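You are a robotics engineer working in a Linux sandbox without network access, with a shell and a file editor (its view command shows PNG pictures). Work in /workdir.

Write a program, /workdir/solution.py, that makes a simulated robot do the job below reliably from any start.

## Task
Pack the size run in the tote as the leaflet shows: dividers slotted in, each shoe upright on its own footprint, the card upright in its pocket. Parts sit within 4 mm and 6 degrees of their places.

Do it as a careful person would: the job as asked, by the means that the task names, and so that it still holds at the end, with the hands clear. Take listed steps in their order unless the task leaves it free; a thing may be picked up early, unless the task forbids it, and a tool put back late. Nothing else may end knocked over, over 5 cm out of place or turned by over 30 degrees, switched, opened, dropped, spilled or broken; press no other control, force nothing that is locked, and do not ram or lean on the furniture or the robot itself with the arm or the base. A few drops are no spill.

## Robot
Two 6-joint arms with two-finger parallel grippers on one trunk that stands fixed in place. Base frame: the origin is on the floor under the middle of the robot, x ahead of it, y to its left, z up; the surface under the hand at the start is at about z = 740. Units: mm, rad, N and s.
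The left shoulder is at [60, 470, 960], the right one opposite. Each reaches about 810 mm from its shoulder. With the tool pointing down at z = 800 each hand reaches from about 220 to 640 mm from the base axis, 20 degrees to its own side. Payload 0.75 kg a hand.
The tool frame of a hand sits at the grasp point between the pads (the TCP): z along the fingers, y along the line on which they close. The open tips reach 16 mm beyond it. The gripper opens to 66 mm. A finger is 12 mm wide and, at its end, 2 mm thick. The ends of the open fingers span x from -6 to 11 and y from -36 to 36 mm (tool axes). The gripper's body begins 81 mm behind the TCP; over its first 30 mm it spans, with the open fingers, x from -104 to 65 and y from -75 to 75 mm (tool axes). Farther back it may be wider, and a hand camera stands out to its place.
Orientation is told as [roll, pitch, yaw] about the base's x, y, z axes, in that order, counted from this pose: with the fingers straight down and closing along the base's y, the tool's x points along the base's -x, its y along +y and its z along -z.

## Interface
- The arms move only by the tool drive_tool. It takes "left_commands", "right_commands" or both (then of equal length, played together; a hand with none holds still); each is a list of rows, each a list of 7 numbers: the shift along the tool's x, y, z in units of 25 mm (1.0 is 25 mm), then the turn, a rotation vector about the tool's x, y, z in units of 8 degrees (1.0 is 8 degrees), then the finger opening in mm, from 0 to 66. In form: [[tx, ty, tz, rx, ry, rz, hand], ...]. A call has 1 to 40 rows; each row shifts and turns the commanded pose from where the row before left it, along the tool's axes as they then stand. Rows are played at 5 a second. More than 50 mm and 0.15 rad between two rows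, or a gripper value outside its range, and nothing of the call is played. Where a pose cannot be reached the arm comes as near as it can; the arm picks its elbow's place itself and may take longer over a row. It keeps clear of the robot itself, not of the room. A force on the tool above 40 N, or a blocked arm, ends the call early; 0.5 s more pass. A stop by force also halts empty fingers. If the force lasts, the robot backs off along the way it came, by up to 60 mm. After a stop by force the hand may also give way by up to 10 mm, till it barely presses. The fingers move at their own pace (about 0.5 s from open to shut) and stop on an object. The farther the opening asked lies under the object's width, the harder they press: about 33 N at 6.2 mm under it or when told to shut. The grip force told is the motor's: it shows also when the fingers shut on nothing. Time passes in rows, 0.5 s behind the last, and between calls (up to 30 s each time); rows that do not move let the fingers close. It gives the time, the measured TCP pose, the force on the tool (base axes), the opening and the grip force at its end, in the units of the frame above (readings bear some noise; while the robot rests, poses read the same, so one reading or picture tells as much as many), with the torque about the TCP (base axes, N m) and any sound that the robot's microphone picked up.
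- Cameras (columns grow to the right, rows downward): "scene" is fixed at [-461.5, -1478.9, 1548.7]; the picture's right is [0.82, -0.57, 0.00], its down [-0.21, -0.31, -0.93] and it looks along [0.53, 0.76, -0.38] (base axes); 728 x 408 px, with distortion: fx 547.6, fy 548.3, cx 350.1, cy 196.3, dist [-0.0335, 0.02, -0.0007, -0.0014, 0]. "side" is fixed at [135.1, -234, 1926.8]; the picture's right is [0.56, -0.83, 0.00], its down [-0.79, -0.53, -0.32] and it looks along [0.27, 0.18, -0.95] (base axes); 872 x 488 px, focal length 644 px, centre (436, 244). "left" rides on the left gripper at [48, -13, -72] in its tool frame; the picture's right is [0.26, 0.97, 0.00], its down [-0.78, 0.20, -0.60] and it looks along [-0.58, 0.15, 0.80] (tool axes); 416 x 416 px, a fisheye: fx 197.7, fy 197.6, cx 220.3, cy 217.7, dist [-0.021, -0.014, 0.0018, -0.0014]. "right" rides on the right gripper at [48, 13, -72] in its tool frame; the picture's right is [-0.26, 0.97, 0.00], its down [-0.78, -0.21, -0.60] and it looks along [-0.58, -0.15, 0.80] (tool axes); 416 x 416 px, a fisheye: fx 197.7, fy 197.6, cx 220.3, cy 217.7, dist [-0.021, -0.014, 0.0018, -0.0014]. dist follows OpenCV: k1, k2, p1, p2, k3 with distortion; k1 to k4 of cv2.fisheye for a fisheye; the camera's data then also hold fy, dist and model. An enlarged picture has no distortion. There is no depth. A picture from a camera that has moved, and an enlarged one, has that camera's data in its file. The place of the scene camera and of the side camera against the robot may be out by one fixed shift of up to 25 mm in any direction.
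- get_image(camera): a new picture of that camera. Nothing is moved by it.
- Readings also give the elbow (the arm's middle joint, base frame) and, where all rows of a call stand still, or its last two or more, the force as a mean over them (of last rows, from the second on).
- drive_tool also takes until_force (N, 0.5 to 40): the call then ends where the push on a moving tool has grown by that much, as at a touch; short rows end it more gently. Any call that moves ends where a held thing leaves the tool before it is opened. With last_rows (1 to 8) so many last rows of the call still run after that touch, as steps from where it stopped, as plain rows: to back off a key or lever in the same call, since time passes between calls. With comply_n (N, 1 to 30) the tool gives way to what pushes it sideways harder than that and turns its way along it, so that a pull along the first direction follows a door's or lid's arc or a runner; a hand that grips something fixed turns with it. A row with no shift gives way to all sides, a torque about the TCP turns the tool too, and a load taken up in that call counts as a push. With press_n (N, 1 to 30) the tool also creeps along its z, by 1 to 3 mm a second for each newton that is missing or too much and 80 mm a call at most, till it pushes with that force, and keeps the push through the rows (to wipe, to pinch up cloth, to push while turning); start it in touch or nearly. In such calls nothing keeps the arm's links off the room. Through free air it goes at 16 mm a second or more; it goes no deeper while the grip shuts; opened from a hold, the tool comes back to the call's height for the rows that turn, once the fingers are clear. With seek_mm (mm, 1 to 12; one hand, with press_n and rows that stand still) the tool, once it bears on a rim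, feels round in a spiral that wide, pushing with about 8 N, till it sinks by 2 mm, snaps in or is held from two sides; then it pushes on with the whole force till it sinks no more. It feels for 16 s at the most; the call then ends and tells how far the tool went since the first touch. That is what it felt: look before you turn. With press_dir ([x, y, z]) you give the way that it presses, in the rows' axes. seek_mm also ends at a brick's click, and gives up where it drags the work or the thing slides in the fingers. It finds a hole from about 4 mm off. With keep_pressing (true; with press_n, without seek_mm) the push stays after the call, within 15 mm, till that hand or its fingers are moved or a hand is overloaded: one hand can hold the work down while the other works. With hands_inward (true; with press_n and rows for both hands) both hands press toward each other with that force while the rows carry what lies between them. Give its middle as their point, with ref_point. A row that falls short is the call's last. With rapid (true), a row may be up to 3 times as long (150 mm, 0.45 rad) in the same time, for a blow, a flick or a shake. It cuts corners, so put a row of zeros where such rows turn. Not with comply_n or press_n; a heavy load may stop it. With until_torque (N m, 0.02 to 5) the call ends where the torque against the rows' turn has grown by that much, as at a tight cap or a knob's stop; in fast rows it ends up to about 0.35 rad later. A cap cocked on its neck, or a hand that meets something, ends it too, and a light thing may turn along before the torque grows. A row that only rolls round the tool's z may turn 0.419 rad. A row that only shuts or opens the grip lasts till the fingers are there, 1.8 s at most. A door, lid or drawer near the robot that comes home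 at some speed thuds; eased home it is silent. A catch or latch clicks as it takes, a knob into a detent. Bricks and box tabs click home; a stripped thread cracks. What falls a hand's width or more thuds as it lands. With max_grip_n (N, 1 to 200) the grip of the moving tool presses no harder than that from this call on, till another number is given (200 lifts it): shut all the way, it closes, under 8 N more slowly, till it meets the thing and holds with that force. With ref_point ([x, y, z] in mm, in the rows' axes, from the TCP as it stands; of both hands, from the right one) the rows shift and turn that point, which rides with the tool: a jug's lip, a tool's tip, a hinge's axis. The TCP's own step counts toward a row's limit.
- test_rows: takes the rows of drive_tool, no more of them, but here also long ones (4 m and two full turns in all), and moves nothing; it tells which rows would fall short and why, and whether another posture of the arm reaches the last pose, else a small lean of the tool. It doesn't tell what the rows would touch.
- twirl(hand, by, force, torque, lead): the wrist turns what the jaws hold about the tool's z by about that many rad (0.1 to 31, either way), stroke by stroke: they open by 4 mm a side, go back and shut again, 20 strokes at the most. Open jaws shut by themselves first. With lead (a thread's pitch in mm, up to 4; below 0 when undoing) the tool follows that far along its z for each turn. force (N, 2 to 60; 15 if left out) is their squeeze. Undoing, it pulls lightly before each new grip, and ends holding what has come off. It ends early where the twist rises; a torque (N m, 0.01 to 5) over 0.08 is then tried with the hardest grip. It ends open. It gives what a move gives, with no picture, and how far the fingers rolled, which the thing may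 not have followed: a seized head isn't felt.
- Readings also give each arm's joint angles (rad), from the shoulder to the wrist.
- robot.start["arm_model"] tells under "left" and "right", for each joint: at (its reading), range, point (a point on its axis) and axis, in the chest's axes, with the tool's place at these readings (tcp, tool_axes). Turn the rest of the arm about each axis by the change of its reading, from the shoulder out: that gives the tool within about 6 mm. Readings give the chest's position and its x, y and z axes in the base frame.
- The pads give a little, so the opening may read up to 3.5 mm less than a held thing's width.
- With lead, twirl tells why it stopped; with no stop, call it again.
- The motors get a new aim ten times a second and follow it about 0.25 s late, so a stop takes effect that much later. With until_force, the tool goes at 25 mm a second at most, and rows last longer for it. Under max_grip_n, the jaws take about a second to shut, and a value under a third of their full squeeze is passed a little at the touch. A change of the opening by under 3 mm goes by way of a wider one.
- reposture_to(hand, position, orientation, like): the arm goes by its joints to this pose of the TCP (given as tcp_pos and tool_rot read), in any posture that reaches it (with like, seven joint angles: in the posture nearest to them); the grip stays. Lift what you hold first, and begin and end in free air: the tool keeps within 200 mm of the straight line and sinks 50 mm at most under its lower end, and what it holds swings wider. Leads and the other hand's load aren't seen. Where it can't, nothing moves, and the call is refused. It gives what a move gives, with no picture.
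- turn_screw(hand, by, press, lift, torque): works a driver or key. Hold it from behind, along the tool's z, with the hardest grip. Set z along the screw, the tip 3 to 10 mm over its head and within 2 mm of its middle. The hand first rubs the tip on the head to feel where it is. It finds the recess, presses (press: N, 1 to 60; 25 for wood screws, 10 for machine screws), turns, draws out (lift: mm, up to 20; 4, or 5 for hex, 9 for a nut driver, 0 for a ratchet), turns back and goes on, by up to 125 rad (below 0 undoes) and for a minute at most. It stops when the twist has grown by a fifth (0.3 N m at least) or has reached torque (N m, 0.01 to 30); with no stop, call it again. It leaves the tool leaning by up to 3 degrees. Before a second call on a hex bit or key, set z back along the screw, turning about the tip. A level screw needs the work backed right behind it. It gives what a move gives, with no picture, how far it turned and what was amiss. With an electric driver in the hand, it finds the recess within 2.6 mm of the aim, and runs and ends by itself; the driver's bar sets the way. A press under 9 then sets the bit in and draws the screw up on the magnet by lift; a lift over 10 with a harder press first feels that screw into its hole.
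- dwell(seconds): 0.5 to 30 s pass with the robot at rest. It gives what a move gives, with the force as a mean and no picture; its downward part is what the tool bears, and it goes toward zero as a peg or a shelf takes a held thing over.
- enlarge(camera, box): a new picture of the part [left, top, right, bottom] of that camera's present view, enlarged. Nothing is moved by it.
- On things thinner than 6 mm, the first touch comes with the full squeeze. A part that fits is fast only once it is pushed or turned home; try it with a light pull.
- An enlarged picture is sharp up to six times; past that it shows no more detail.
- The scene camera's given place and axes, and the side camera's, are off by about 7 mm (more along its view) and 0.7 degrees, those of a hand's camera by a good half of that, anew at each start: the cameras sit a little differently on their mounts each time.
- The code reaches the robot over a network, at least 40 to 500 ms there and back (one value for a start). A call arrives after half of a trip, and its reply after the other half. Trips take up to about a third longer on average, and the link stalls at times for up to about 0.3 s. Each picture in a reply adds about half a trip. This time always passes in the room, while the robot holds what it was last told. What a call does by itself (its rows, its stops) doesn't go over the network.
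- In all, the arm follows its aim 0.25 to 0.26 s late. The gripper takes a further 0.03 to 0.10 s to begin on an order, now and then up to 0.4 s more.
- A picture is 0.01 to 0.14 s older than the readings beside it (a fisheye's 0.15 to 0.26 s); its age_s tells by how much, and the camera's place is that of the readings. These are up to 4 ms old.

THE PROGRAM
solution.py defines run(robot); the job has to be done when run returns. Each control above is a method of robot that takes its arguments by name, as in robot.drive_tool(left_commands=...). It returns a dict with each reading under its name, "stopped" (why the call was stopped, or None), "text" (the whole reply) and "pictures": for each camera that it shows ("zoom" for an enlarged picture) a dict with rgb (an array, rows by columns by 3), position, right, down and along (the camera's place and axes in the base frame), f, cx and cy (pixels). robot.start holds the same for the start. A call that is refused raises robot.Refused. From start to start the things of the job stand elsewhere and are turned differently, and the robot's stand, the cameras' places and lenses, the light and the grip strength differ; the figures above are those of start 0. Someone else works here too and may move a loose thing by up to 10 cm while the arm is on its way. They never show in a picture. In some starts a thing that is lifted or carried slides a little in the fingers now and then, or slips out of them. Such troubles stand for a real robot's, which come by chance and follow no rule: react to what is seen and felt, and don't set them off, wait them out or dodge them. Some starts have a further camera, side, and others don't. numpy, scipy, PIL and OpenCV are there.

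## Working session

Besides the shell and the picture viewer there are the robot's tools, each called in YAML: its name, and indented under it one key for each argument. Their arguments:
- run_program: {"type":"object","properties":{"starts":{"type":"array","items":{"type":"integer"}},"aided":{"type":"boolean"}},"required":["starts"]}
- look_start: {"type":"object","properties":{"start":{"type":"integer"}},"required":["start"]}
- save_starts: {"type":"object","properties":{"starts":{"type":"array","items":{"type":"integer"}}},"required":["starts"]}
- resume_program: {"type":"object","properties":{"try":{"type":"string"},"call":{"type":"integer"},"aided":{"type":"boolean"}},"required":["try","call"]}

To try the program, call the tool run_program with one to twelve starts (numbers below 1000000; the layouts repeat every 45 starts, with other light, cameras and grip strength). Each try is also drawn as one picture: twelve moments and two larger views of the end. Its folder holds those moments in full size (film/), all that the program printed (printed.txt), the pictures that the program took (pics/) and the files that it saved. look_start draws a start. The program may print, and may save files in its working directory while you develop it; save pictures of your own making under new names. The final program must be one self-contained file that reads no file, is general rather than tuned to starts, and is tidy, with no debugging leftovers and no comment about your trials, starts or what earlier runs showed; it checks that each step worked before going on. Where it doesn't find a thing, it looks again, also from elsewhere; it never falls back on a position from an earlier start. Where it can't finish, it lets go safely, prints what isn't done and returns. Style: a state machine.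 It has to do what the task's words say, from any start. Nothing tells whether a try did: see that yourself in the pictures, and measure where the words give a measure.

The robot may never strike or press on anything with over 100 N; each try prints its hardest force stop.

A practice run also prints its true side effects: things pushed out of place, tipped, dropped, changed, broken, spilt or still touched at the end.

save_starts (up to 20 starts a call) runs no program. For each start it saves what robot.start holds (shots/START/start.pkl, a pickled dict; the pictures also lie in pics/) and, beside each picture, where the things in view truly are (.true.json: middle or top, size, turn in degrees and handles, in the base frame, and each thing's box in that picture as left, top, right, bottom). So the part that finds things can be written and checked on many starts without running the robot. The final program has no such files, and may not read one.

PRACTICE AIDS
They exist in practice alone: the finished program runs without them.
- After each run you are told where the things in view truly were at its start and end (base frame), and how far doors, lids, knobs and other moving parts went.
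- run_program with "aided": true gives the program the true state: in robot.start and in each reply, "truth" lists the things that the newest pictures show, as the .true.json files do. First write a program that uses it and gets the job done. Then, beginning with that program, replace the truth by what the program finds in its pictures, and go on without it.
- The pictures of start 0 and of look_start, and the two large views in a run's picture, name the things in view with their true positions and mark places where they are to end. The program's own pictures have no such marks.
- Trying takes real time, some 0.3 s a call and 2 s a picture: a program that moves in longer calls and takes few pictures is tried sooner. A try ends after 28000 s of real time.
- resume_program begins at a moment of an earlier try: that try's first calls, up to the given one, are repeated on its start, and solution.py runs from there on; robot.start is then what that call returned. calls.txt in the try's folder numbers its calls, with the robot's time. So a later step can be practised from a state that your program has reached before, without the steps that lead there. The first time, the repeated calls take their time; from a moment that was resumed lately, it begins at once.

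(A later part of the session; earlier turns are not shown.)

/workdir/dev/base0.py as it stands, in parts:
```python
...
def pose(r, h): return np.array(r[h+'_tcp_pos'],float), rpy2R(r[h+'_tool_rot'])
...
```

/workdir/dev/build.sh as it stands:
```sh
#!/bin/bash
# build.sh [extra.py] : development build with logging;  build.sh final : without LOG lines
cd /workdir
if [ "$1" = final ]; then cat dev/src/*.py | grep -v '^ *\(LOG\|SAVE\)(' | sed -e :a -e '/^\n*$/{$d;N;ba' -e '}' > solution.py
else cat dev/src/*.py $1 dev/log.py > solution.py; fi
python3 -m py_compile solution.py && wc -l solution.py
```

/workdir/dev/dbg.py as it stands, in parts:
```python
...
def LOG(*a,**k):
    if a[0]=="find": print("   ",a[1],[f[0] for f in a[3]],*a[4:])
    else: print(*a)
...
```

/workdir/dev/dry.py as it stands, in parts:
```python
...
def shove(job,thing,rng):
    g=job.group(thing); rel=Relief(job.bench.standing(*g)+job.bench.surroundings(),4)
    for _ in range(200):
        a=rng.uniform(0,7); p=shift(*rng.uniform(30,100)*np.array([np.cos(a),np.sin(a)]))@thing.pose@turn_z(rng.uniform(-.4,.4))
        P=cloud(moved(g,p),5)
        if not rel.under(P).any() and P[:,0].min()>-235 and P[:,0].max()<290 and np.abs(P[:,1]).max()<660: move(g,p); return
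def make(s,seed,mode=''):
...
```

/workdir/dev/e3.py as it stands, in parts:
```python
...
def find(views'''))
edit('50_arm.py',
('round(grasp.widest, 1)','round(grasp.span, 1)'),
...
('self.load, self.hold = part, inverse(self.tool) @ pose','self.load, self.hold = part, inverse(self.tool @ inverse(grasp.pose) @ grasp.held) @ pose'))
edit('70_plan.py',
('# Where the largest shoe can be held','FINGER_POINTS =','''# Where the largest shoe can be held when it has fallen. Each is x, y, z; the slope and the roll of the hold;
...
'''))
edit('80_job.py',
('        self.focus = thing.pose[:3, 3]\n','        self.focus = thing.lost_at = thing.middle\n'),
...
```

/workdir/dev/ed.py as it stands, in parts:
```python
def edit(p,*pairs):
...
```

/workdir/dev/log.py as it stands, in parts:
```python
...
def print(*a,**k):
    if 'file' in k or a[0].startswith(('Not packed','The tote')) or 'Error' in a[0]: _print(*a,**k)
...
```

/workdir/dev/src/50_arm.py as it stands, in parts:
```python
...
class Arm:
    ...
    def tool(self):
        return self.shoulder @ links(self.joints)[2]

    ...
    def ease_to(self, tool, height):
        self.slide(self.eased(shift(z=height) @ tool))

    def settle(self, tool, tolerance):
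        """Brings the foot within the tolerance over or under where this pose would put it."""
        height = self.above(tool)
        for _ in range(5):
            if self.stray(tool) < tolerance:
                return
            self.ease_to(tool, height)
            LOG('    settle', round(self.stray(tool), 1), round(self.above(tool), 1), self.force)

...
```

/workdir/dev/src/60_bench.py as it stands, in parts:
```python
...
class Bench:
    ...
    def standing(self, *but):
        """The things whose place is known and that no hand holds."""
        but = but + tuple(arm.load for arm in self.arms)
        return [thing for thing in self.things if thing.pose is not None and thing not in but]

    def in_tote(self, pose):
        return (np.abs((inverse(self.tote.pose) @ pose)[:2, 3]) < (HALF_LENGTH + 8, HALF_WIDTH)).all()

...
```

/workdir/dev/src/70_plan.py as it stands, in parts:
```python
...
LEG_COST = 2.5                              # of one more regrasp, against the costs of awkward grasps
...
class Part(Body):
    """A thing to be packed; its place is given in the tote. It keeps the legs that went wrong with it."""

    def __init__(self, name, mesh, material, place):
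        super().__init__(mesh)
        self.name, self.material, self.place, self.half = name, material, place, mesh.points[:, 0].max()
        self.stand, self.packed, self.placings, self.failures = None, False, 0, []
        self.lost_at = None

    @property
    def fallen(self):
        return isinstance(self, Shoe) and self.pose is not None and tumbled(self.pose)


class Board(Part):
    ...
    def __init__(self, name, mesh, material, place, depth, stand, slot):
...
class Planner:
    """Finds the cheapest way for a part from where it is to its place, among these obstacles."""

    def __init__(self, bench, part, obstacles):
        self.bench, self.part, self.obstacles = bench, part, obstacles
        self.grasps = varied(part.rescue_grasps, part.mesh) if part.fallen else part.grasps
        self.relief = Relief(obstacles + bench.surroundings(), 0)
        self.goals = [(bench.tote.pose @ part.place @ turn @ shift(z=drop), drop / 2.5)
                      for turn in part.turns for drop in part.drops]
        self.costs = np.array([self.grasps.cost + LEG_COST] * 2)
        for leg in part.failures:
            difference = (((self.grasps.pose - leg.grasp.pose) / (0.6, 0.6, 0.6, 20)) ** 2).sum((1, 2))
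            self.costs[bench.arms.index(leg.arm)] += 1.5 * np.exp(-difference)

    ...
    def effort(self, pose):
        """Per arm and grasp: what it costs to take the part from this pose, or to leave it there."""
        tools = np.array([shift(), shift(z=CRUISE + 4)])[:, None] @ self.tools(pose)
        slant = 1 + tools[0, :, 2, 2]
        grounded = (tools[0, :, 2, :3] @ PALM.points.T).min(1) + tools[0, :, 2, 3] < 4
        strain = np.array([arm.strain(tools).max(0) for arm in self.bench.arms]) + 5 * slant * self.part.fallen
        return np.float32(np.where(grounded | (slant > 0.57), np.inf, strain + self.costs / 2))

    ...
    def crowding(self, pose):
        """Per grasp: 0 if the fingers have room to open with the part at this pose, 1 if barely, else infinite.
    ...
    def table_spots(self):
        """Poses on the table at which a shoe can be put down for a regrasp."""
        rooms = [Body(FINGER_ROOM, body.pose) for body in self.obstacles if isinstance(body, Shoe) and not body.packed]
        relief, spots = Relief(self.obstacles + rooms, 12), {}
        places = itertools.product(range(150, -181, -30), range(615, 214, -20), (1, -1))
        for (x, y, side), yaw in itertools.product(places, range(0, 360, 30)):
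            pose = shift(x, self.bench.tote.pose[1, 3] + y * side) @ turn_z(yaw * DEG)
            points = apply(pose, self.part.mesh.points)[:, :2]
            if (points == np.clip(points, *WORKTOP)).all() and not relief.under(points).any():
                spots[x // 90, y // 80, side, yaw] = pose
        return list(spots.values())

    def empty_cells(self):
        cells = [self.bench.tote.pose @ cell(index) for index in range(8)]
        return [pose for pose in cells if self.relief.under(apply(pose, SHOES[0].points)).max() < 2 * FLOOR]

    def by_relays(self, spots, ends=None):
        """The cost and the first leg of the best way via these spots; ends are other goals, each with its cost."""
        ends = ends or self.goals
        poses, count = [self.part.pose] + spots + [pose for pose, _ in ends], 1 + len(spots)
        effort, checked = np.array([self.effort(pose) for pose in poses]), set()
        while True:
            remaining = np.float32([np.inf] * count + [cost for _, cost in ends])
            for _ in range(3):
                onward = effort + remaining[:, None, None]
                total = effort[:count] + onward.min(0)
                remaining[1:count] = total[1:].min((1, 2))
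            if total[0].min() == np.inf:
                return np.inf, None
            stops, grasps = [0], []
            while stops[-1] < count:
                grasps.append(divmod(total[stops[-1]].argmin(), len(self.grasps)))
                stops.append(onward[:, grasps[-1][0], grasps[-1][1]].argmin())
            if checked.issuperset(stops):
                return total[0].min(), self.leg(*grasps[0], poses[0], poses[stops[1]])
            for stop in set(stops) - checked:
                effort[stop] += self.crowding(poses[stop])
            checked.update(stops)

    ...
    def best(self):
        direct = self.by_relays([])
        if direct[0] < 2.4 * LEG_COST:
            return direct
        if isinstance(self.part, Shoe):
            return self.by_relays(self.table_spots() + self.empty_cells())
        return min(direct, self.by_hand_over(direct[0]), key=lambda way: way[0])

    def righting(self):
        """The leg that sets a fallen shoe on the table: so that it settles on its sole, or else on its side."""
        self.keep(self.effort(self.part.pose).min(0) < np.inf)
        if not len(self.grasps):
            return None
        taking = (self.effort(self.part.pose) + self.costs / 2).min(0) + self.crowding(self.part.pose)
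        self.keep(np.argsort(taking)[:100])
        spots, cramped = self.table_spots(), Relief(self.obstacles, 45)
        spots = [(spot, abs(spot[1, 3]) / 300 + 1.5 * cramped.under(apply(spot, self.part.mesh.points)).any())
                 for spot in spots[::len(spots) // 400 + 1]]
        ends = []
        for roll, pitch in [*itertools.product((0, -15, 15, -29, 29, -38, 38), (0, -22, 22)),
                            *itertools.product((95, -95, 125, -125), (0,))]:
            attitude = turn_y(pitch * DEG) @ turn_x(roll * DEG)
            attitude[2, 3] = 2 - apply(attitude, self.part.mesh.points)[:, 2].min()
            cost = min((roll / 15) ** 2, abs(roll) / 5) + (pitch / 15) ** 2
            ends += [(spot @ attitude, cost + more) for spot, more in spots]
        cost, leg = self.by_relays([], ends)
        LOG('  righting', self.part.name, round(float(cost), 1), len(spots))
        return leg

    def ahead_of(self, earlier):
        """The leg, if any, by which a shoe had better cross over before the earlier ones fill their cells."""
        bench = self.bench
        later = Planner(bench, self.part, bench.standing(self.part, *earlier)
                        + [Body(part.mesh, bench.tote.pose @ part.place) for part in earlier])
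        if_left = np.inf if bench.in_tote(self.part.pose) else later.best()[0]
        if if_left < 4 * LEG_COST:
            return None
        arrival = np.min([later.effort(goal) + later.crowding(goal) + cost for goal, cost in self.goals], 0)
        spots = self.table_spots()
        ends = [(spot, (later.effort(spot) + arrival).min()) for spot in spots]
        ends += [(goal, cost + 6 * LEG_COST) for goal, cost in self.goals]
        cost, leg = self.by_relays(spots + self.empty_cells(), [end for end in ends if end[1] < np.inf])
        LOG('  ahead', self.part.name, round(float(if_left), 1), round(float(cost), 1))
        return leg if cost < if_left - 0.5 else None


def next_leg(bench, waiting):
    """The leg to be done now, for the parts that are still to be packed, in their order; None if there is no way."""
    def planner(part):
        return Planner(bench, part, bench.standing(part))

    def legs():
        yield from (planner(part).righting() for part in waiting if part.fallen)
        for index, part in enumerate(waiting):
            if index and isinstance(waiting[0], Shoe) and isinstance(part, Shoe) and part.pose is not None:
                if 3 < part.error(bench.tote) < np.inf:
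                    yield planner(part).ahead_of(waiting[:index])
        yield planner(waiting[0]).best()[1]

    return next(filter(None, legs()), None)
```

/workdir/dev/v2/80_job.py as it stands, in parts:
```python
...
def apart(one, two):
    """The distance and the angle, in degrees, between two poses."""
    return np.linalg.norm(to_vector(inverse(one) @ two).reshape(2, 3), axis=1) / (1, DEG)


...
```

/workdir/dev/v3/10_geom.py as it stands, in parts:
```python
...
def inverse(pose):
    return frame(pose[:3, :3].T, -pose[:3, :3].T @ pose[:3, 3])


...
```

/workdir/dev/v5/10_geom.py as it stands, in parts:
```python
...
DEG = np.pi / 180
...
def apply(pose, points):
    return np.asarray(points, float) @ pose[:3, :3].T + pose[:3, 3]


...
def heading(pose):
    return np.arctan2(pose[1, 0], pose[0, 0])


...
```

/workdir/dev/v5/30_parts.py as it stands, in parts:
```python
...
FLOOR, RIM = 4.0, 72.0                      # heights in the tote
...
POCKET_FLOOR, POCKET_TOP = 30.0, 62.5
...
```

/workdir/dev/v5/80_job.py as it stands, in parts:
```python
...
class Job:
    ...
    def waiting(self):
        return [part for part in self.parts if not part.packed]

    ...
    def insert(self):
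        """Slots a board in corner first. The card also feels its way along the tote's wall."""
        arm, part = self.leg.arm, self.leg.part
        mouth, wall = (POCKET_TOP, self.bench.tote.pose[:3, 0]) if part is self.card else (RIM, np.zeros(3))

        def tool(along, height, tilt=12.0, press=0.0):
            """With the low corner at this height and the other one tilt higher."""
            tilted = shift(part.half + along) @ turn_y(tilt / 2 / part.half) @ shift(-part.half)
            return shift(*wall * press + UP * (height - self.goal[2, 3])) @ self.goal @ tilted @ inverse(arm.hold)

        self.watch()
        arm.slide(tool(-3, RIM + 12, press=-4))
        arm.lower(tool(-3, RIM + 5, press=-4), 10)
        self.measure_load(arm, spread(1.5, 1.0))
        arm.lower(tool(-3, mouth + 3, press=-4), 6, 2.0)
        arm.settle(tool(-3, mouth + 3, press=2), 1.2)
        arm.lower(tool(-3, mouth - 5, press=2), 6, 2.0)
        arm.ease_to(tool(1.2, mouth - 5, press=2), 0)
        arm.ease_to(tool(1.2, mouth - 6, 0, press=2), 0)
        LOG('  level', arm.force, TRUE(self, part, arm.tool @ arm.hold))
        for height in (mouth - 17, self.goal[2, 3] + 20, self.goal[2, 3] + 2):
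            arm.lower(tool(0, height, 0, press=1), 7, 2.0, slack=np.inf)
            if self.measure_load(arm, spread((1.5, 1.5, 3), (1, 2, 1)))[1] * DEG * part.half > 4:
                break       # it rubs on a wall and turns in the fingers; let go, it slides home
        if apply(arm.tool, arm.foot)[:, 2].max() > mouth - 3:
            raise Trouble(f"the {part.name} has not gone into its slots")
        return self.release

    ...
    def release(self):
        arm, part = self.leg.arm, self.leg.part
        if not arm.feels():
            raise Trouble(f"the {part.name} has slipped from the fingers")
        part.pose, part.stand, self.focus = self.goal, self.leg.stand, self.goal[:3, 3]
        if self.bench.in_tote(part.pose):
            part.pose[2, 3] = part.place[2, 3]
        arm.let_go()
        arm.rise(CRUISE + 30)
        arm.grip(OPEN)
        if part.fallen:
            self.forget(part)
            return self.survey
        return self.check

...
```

```bash
cd /workdir/dev; export OMP_NUM_THREADS=1 OPENBLAS_NUM_THREADS=1; python3 dry.py dv 1 1 40 | cut -c1-150 | head -50;  python3 dry.py dv 1 1 37 | cut -c1-150 | head -50
```

```text
ahead left green shoe 12.9 11.4
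plan 0 left green shoe [right at [-19.   0.  46.] pitch 20 roll 0 flip 0 w 45/45/66 -> [-86. -40.   4.] [0. 0. 0.] ]
ahead right pink shoe 12.0 10.2
plan 0 right pink shoe [right at [-17.   0.  39.] pitch 0 roll 0 flip 0 w 40/40/61 -> [-150. -235.    0.] [-60.   0.   0.] ]
ahead right pink shoe 12.1 10.2
plan 0 right pink shoe [right at [-17.   0.  39.] pitch 0 roll 0 flip 0 w 40/40/61 -> [-150. -235.    0.] [-60.   0.   0.] ]
ahead right pink shoe 12.1 10.2
plan 0 right pink shoe [right at [-17.   0.  39.] pitch 0 roll 0 flip 0 w 40/40/61 -> [-150. -235.    0.] [-60.   0.   0.] ]
ahead right pink shoe 12.1 10.2
plan 0 right pink shoe [right at [-17.   0.  39.] pitch 0 roll 0 flip 0 w 40/40/61 -> [-150. -235.    0.] [-60.   0.   0.] ]
ahead right pink shoe 12.1 10.2
plan 0 right pink shoe [right at [-17.   0.  39.] pitch 0 roll 0 flip 0 w 40/40/61 -> [-150. -235.    0.] [-60.   0.   0.] ]
ahead right pink shoe 12.1 10.2
plan 0 right pink shoe [right at [-17.   0.  39.] pitch 0 roll 0 flip 0 w 40/40/61 -> [-150. -235.    0.] [-60.   0.   0.] ]
ahead right pink shoe 12.1 10.2
plan 0 right pink shoe [right at [-17.   0.  39.] pitch 0 roll 0 flip 0 w 40/40/61 -> [-150. -235.    0.] [-60.   0.   0.] ]
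ahead right pink shoe 12.1 10.2
plan 0 right pink shoe [right at [-17.   0.  39.] pitch 0 roll 0 flip 0 w 40/40/61 -> [-150. -235.    0.] [-60.   0.   0.] ]
ahead right pink shoe 12.1 10.2
plan 0 right pink shoe [right at [-17.   0.  39.] pitch 0 roll 0 flip 0 w 40/40/61 -> [-150. -235.    0.] [-60.   0.   0.] ]
ahead right pink shoe 12.1 10.2
plan 0 right pink shoe [right at [-17.   0.  39.] pitch 0 roll 0 flip 0 w 40/40/61 -> [-150. -235.    0.] [-60.   0.   0.] ]
ahead right pink shoe 12.1 10.2
plan 0 right pink shoe [right at [-17.   0.  39.] pitch 0 roll 0 flip 0 w 40/40/61 -> [-150. -235.    0.] [-60.   0.   0.] ]
ahead right pink shoe 12.1 10.2
plan 0 right pink shoe [right at [-17.   0.  39.] pitch 0 roll 0 flip 0 w 40/40/61 -> [-150. -235.    0.] [-60.   0.   0.] ]
ahead right pink shoe 12.1 10.2
plan 0 right pink shoe [right at [-17.   0.  39.] pitch 0 roll 0 flip 0 w 40/40/61 -> [-150. -235.    0.] [-60.   0.   0.] ]
ahead right pink shoe 12.1 10.2
plan 0 right pink shoe [right at [-17.   0.  39.] pitch 0 roll 0 flip 0 w 40/40/61 -> [-150. -235.    0.] [-60.   0.   0.] ]
ahead right pink shoe 12.1 10.2
plan 0 right pink shoe [right at [-17.   0.  39.] pitch 0 roll 0 flip 0 w 40/40/61 -> [-150. -235.    0.] [-60.   0.   0.] ]
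ahead right pink shoe 12.1 10.2
plan 0 right pink shoe [right at [-17.   0.  39.] pitch 0 roll 0 flip 0 w 40/40/61 -> [-150. -235.    0.] [-60.   0.   0.] ]
ahead right pink shoe 12.1 10.2
plan 0 right pink shoe [right at [-17.   0.  39.] pitch 0 roll 0 flip 0 w 40/40/61 -> [-150. -235.    0.] [-60.   0.   0.] ]
ahead right pink shoe 12.1 10.2
plan 0 right pink shoe [right at [-17.   0.  39.] pitch 0 roll 0 flip 0 w 40/40/61 -> [-150. -235.    0.] [-60.   0.   0.] ]
ahead right pink shoe 12.1 10.2
plan 0 right pink shoe [right at [-17.   0.  39.] pitch 0 roll 0 flip 0 w 40/40/61 -> [-150. -235.    0.] [-60.   0.   0.] ]
ahead right pink shoe 12.1 10.2
plan 0 right pink shoe [right at [-17.   0.  39.] pitch 0 roll 0 flip 0 w 40/40/61 -> [-150. -235.    0.] [-60.   0.   0.] ]
ahead right pink shoe 12.1 10.2
plan 0 right pink shoe [right at [-17.   0.  39.] pitch 0 roll 0 flip 0 w 40/40/61 -> [-150. -235.    0.] [-60.   0.   0.] ]
ahead right pink shoe 12.1 10.2
plan 0 right pink shoe [right at [-17.   0.  39.] pitch 0 roll 0 flip 0 w 40/40/61 -> [-150. -235.    0.] [-60.   0.   0.] ]
ahead right pink shoe 12.1 10.2
plan 0 right pink shoe [right at [-17.   0.  39.] pitch 0 roll 0 flip 0 w 40/40/61 -> [-150. -235.    0.] [-60.   0.   0.] ]
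40 1 legs 24 214s FAIL 
ahead left green shoe 12.8 11.2
plan 0 left green shoe [right at [-19.   0.  46.] pitch 20 roll 0 flip 0 w 45/45/66 -> [-86. -40.   4.] [0. 0. 0.] ]
ahead right pink shoe 11.7 10.1
plan 0 right pink shoe [right at [-17.   0.  39.] pitch 0 roll 0 flip 0 w 40/40/61 -> [-150. -235.    0.] [-60.   0.   0.] ]
ahead right pink shoe 11.7 10.1
plan 0 right pink shoe [right at [-17.   0.  39.] pitch 0 roll 0 flip 0 w 40/40/61 -> [-150. -235.    0.] [-60.   0.   0.] ]
ahead right pink shoe 11.7 10.1
plan 0 right pink shoe [right at [-17.   0.  39.] pitch 0 roll 0 flip 0 w 40/40/61 -> [-150. -235.    0.] [-60.   0.   0.] ]
ahead right pink shoe 11.7 10.1
plan 0 right pink shoe [right at [-17.   0.  39.] pitch 0 roll 0 flip 0 w 40/40/61 -> [-150. -235.    0.] [-60.   0.   0.] ]
ahead right pink shoe 11.7 10.1
plan 0 right pink shoe [right at [-17.   0.  39.] pitch 0 roll 0 flip 0 w 40/40/61 -> [-150. -235.    0.] [-60.   0.   0.] ]
ahead right pink shoe 11.7 10.1
plan 0 right pink shoe [right at [-17.   0.  39.] pitch 0 roll 0 flip 0 w 40/40/61 -> [-150. -235.    0.] [-60.   0.   0.] ]
ahead right pink shoe 11.7 10.1
plan 0 right pink shoe [right at [-17.   0.  39.] pitch 0 roll 0 flip 0 w 40/40/61 -> [-150. -235.    0.] [-60.   0.   0.] ]
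ahead right pink shoe 11.7 10.1
plan 0 right pink shoe [right at [-17.   0.  39.] pitch 0 roll 0 flip 0 w 40/40/61 -> [-150. -235.    0.] [-60.   0.   0.] ]
ahead right pink shoe 11.7 10.1
plan 0 right pink shoe [right at [-17.   0.  39.] pitch 0 roll 0 flip 0 w 40/40/61 -> [-150. -235.    0.] [-60.   0.   0.] ]
ahead right pink shoe 11.7 10.1
plan 0 right pink shoe [right at [-17.   0.  39.] pitch 0 roll 0 flip 0 w 40/40/61 -> [-150. -235.    0.] [-60.   0.   0.] ]
ahead right pink shoe 11.7 10.1
plan 0 right pink shoe [right at [-17.   0.  39.] pitch 0 roll 0 flip 0 w 40/40/61 -> [-150. -235.    0.] [-60.   0.   0.] ]
ahead right pink shoe 11.7 10.1
plan 0 right pink shoe [right at [-17.   0.  39.] pitch 0 roll 0 flip 0 w 40/40/61 -> [-150. -235.    0.] [-60.   0.   0.] ]
ahead right pink shoe 11.7 10.1
plan 0 right pink shoe [right at [-17.   0.  39.] pitch 0 roll 0 flip 0 w 40/40/61 -> [-150. -235.    0.] [-60.   0.   0.] ]
ahead right pink shoe 11.7 10.1
plan 0 right pink shoe [right at [-17.   0.  39.] pitch 0 roll 0 flip 0 w 40/40/61 -> [-150. -235.    0.] [-60.   0.   0.] ]
ahead right pink shoe 11.7 10.1
plan 0 right pink shoe [right at [-17.   0.  39.] pitch 0 roll 0 flip 0 w 40/40/61 -> [-150. -235.    0.] [-60.   0.   0.] ]
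ahead right pink shoe 11.7 10.1
plan 0 right pink shoe [right at [-17.   0.  39.] pitch 0 roll 0 flip 0 w 40/40/61 -> [-150. -235.    0.] [-60.   0.   0.] ]
ahead right pink shoe 11.7 10.1
plan 0 right pink shoe [right at [-17.   0.  39.] pitch 0 roll 0 flip 0 w 40/40/61 -> [-150. -235.    0.] [-60.   0.   0.] ]
ahead right pink shoe 11.7 10.1
plan 0 right pink shoe [right at [-17.   0.  39.] pitch 0 roll 0 flip 0 w 40/40/61 -> [-150. -235.    0.] [-60.   0.   0.] ]
ahead right pink shoe 11.7 10.1
plan 0 right pink shoe [right at [-17.   0.  39.] pitch 0 roll 0 flip 0 w 40/40/61 -> [-150. -235.    0.] [-60.   0.   0.] ]
ahead right pink shoe 11.7 10.1
plan 0 right pink shoe [right at [-17.   0.  39.] pitch 0 roll 0 flip 0 w 40/40/61 -> [-150. -235.    0.] [-60.   0.   0.] ]
ahead right pink shoe 11.7 10.1
plan 0 right pink shoe [right at [-17.   0.  39.] pitch 0 roll 0 flip 0 w 40/40/61 -> [-150. -235.    0.] [-60.   0.   0.] ]
ahead right pink shoe 11.7 10.1
plan 0 right pink shoe [right at [-17.   0.  39.] pitch 0 roll 0 flip 0 w 40/40/61 -> [-150. -235.    0.] [-60.   0.   0.] ]
ahead right pink shoe 11.7 10.1
plan 0 right pink shoe [right at [-17.   0.  39.] pitch 0 roll 0 flip 0 w 40/40/61 -> [-150. -235.    0.] [-60.   0.   0.] ]
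37 1 legs 24 209s FAIL 
```

```bash
cd /workdir/dev; cat /tmp/d1.txt /tmp/d2.txt | grep -v 's  $' | cut -c1-250;  wc -l /tmp/d?.txt; pkill -f dry.py; sleep 1; pkill -f dry.py; export OMP_NUM_THREADS=1 OPENBLAS_NUM_THREADS=1; cat > t40.py <<'E'
from dry import *
n=0; C=[]
for s in range(int(sys.argv[1]),44,2):
    job=make(s,0,'d'); b=job.bench; rng=np.random.default_rng(s)
    for sh in job.shoes:
        p0=sh.pose
        for k in range(6):
            sh.pose=p0
            if k: shove(job,sh,rng)
            P=Planner(b,sh,b.standing(sh)); e=P.effort(sh.pose); c=(e+P.costs/2+P.crowding(sh.pose)).min(); C.append(c)
            if c>9: print(s,sh.name,k,round(float(c),1),'reach' if e.min()==np.inf else 'crowd',(inverse(b.chest)@sh.pose)[:2,3]+(60,0),round(heading(sh.pose)/DEG),flush=True)
        sh.pose=p0
print(len(C),np.percentile(C,[50,90,97]))
E
python3 t40.py 0 > /tmp/a0.txt & python3 t40.py 1 > /tmp/a1.txt; wait; cat /tmp/a0.txt /tmp/a1.txt
```

```text
40 1 legs 24 115s FAIL 
37 1 legs 24 114s FAIL 
 15 /tmp/d1.txt
 20 /tmp/d2.txt
 35 total
26 right red shoe 4 inf reach [709.1  405.36] -95
38 right red shoe 1 inf reach [775.43 413.72] 130
40 right red shoe 1 inf reach [718.8 573.5] -76
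1056 [2.5  3.33 5.31]
19 right yellow shoe 3 inf reach [ 703.92 -578.05] 76
37 left green shoe 1 inf reach [ 699.18 -265.68] 95
37 left green shoe 2 inf reach [ 705.16 -345.53] 93
37 left green shoe 4 inf reach [ 740.57 -334.33] 92
1056 [2.5  3.33 5.3 ]
```

```bash
cd /workdir/dev; python3 - <<'E'
from ed import edit
edit('70_plan.py',
('''    """A thing to be packed; its place is given in the tote. It keeps the legs that went wrong with it."""
''','''    """A thing to be packed; its place is given in the tote. It keeps its failed legs, and where it was put down."""
'''),
('''        self.stand, self.packed, self.placings, self.failures = None, False, 0, []
        self.lost_at = None
''','''        self.packed, self.placings, self.failures, self.stops = False, 0, [], []
        self.stand = self.lost_at = None
'''),
('''    def __init__(self, bench, part, obstacles):
''','''    def __init__(self, bench, part, obstacles, rescue=False):
'''),
("part.mesh) if part.fallen else part.grasps","part.mesh) if rescue else part.grasps"),
('''        """Poses on the table at which a shoe can be put down for a regrasp."""''','''        """Poses on the table at which a shoe can be put down for a regrasp, and has not been yet."""'''),
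('''        return list(spots.values())
''','''        return [pose for pose in spots.values() if all(apart(pose, stop).max() > 15 for stop in self.part.stops)]
'''),
('''        """The cost and the first leg of the best way via these spots; ends are other goals, each with its cost."""
''','''        """The cost and the first leg of the best way via these spots.

        The ends are other goals. Each has one cost, or a cost per arm and grasp for taking the part on from there.
        """
'''),
('''            remaining = np.float32([np.inf] * count + [cost for _, cost in ends])
''','''            remaining = np.float32([np.inf] * count + [(again + cost).min() if np.ndim(cost) else cost
                                                       for (_, cost), again in zip(ends, effort[count:])])
'''),
('''    def righting(self):
        """The leg that sets a fallen shoe on the table: so that it settles on its sole, or else on its side."""''',
'''    def rescue(self):
        """The leg that sets a fallen or remote shoe on a free spot: to settle on its sole, or else on its side."""'''),
('''        ends = [(spot, (later.effort(spot) + arrival).min()) for spot in spots]
        ends += [(goal, cost + 6 * LEG_COST) for goal, cost in self.goals]
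        cost, leg = self.by_relays(spots + self.empty_cells(), [end for end in ends if end[1] < np.inf])
''','''        ends = [(spot, arrival) for spot in spots] + [(goal, cost + 6 * LEG_COST) for goal, cost in self.goals]
        cost, leg = self.by_relays(spots + self.empty_cells(), ends)
'''),
('''    def planner(part):
        return Planner(bench, part, bench.standing(part))
''','''    def planner(part, rescue=False):
        return Planner(bench, part, bench.standing(part), rescue)
'''),
("planner(part).righting() for part","planner(part, True).rescue() for part"),
('''        yield planner(waiting[0]).best()[1]
''','''        yield planner(waiting[0]).best()[1]
        if isinstance(waiting[0], Shoe) and not bench.in_tote(waiting[0].pose):
            yield planner(waiting[0], True).rescue()
'''))
edit('80_job.py',
('''        if self.bench.in_tote(part.pose):
            part.pose[2, 3] = part.place[2, 3]
''','''        part.stops.append(self.goal)
        if self.bench.in_tote(part.pose):
            part.pose[2, 3] = part.place[2, 3]
'''),
('''        mouth, wall = (POCKET_TOP, self.bench.tote.pose[:3, 0]) if part is self.card else (RIM, np.zeros(3))
''','''        mouth, wall = (POCKET_TOP, self.bench.tote.pose[:3, 0]) if part is self.card else (RIM, np.zeros(3))
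        end = (2.8 if part is self.card else 1.4) + 0.6 * min(self.leg.tries, 2)    # of the low corner's slot
'''),
('''        arm.ease_to(tool(1.2, mouth - 5, press=2), 0)
        arm.ease_to(tool(1.2, mouth - 6, 0, press=2), 0)
''','''        arm.ease_to(tool(end, mouth - 5, 9, press=2), 0)
        arm.settle(tool(end, mouth - 5, 9, press=2), 1.3, 2)
        LOG('  end', (apply(inverse(self.goal) @ arm.tool, arm.foot) - [(part.half, 0, 0), (-part.half, 0, 0)]).ravel(), arm.force)
        arm.ease_to(tool(end, mouth - 6, 0, press=2), 0)
        LOG('  flat', (apply(inverse(self.goal) @ arm.tool, arm.foot) - [(part.half, 0, 0), (-part.half, 0, 0)]).ravel(), arm.force)
'''))
edit('50_arm.py',
("def settle(self, tool, tolerance):","def settle(self, tool, tolerance, tries=5):"),
('''        for _ in range(5):
            if self.stray''','''        for _ in range(tries):
            if self.stray'''))
E
export OMP_NUM_THREADS=1 OPENBLAS_NUM_THREADS=1; (python3 dry.py dv 1 1 40 | grep -v ^ahead | cut -c1-150 | head -30) &  python3 dry.py d 0 2 37 | cut -c1-150 | head -50; wait; cd ..;  grep -h -B32 "TROUBLE the cross" runs/033_start24/log.txt | grep -v "anchor\|tote" | cut -c1-170
```

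```text
plan 0 left green shoe [right at [-19.   0.  46.] pitch 20 roll 0 flip 0 w 45/45/66 -> [-86. -40.   4.] [0. 0. 0.] ]
plan 0 left green shoe [left at [-19.   0.  46.] pitch 20 roll 0 flip 0 w 45/45/53 -> [  0. 575.   0.] [30.  0.  0.] ]
plan 0 left pink shoe [right at [-18.   0.  39.] pitch -25 roll 0 flip 0 w 40/40/61 -> [   0. -555.    0.] [60.  0.  0.] ]
plan 0 left pink shoe [right at [-17.   0.  39.] pitch 15 roll 0 flip 0 w 40/40/61 -> [-86. -40.   4.] [0. 0. 0.] ]
plan 0 left pink shoe [left at [-17.   0.  43.] pitch 20 roll 0 flip 0 w 40/40/48 -> [-87. 122.   4.] [0. 0. 0.] ]
plan 0 right pink shoe [right at [-17.   0.  39.] pitch 15 roll 0 flip 0 w 40/40/61 -> [-86. -40.   4.] [0. 0. 0.] ]
plan 0 right pink shoe [left at [-17.   0.  39.] pitch 15 roll 0 flip 0 w 40/40/48 -> [-87.  40.   4.] [0. 0. 0.] ]
plan 0 left yellow shoe [left at [-18.   0.  42.] pitch 15 roll 0 flip 0 w 43/43/64 -> [-87. -40.   4.] [0. 0. 0.] ]
plan 0 right yellow shoe [right at [-18.   0.  42.] pitch 5 roll -4 flip 0 w 43/43/64 -> [ -87. -122.    4.] [0. 0. 0.] ]
plan 0 left green shoe [left at [-19.   0.  50.] pitch 20 roll 4 flip 0 w 45/45/66 -> [ 86. 122.   4.] [0. 0. 0.] ]
plan 0 right green shoe [right at [-19.   0.  46.] pitch -15 roll 0 flip 0 w 45/45/66 -> [-150. -255.    0.] [-60.   0.   0.] ]
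plan 0 right green shoe [left at [-19.   0.  53.] pitch 50 roll 4 flip 0 w 45/45/66 -> [86. 40. 10.] [0. 0. 0.] ]
plan 0 left red shoe [right at [-20.   0.  53.] pitch 50 roll 12 flip 0 w 48/48/66 -> [ 86. -40.  14.] [0. 0. 0.] ]
plan 0 right red shoe [left at [-20.   0.  49.] pitch -5 roll 4 flip 0 w 48/48/66 -> [  0. 575.   0.] [0. 0. 0.] ]
plan 0 right red shoe [left at [-20.   0.  53.] pitch 50 roll 4 flip 0 w 48/48/66 -> [-150. -255.    0.] [-60.   0.   0.] ]
plan 0 right red shoe [right at [-20.   0.  53.] pitch 40 roll -4 flip 0 w 48/48/66 -> [  86. -122.    4.] [0. 0. 0.] ]
plan 0 card [left at [ 0.  0. 50.] pitch 0 roll 0 flip 0 w 2/2/22 -> [-177.    0.   30.] [-90.   0.   0.] ]
40 1 legs 17 174s  
37 0 legs 18 199s  
37 1 legs 18 181s  
345 579s     settle 1.6 -1.7 [ 4.4 -4.  -5. ] 
346 580s     settle 0.8 -0.9 [ 4.1 -3.3 -4.4] 
347 582s   gap 1.9 3.0 3.0 
348 584s == carry cross divider 
351 600s == insert cross divider 
355 603s   load cross divider 0.91 150 [-1.08 -0.55 -2.04  0.25 -0.41 -0.33] est [ -2.2   2.1 117.2] -90.2 0.3 true [ -2.5   2.  117. ] -90.0 0 [v68]
357 610s     lower 0 stray 0.8 lag -1.3 [-0.4  1.2  2.9] 1.9 
360 612s   load cross divider 0.96 162 [ 0.46  0.11 -1.49 -0.06  0.11 -0.2 ] est [ -0.3   2.2 110.1] -89.9 2.2 true [ -1.5   3.  110. ] -90.0 3 [v69]
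361 618s     settle 4.0 -4.9 [ 2.2 -2.6  2.1] 
362 619s     settle 1.1 3.4 [ 3.  -2.5 -3.1] 
363 620s     lower 6 stray 1.7 lag -0.7 [ 1.5 -1.9  2.3] 1.9 
364 622s     lower 0 stray 1.3 lag 2.1 [ 0.  -1.4  2.4] 1.9 
365 623s     lower 0 stray 0.6 lag -1.2 [ 1.2 -1.   2.1] 1.9 
367 625s   level [-0.3 -0.5  4.4] est [  2.4  -3.7 101. ] -90.0 0.9 true [  1.5  -4.  102. ] -90.0 0 
368 626s     settle 3.5 13.2 [ 1.9 -1.8 -3.2] 
369 627s     settle 1.8 13.9 [  9.7 -12.7  -1.9] 
370 628s     lower 7 stray 1.8 lag 5.3 [ 5.9 -7.3 -0.6] 1.9 
371 629s     lower 6 stray 1.3 lag 3.9 [-3.   4.7  5.8] 1.9 
372 630s     lower 5 stray 1.2 lag 3.0 [-2.   4.6  5.1] 2.0 
373 631s     lower 4 stray 0.4 lag 0.3 [0.8 2.2 5.7] 1.9 
374 632s     lower 0 stray 0.6 lag 1.6 [-2.   6.2  6.4] 1.9 
375 633s     lower 0 stray 0.6 lag 0.8 [-1.2  6.6  7.2] 2.0 
378 634s   load cross divider 0.93 140 [-0.44  0.68  1.2  -0.79 -4.98 -0.21] est [ 1.2 -1.2 89. ] -90.0 4.4 true [ 0.5 -1.  88. ] -90.0 4 [v70]
378 634s TROUBLE the cross divider has not gone into its slots  
```

```bash
cd /workdir/dev; export OMP_NUM_THREADS=1 OPENBLAS_NUM_THREADS=1; python3 dry.py b 0 1 0 11 34 41 42; nohup nice -n 19 python3 dry.py ds 0 2 $(seq 43 -1 0) > /tmp/d1.txt 2>&1 & cd /workdir; dev/build.sh
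```

```text
0 0 legs 5 3s  
11 0 legs 5 2s  
34 0 legs 5 1s  
41 0 legs 5 1s  
42 0 legs 5 2s  
2185 solution.py
```

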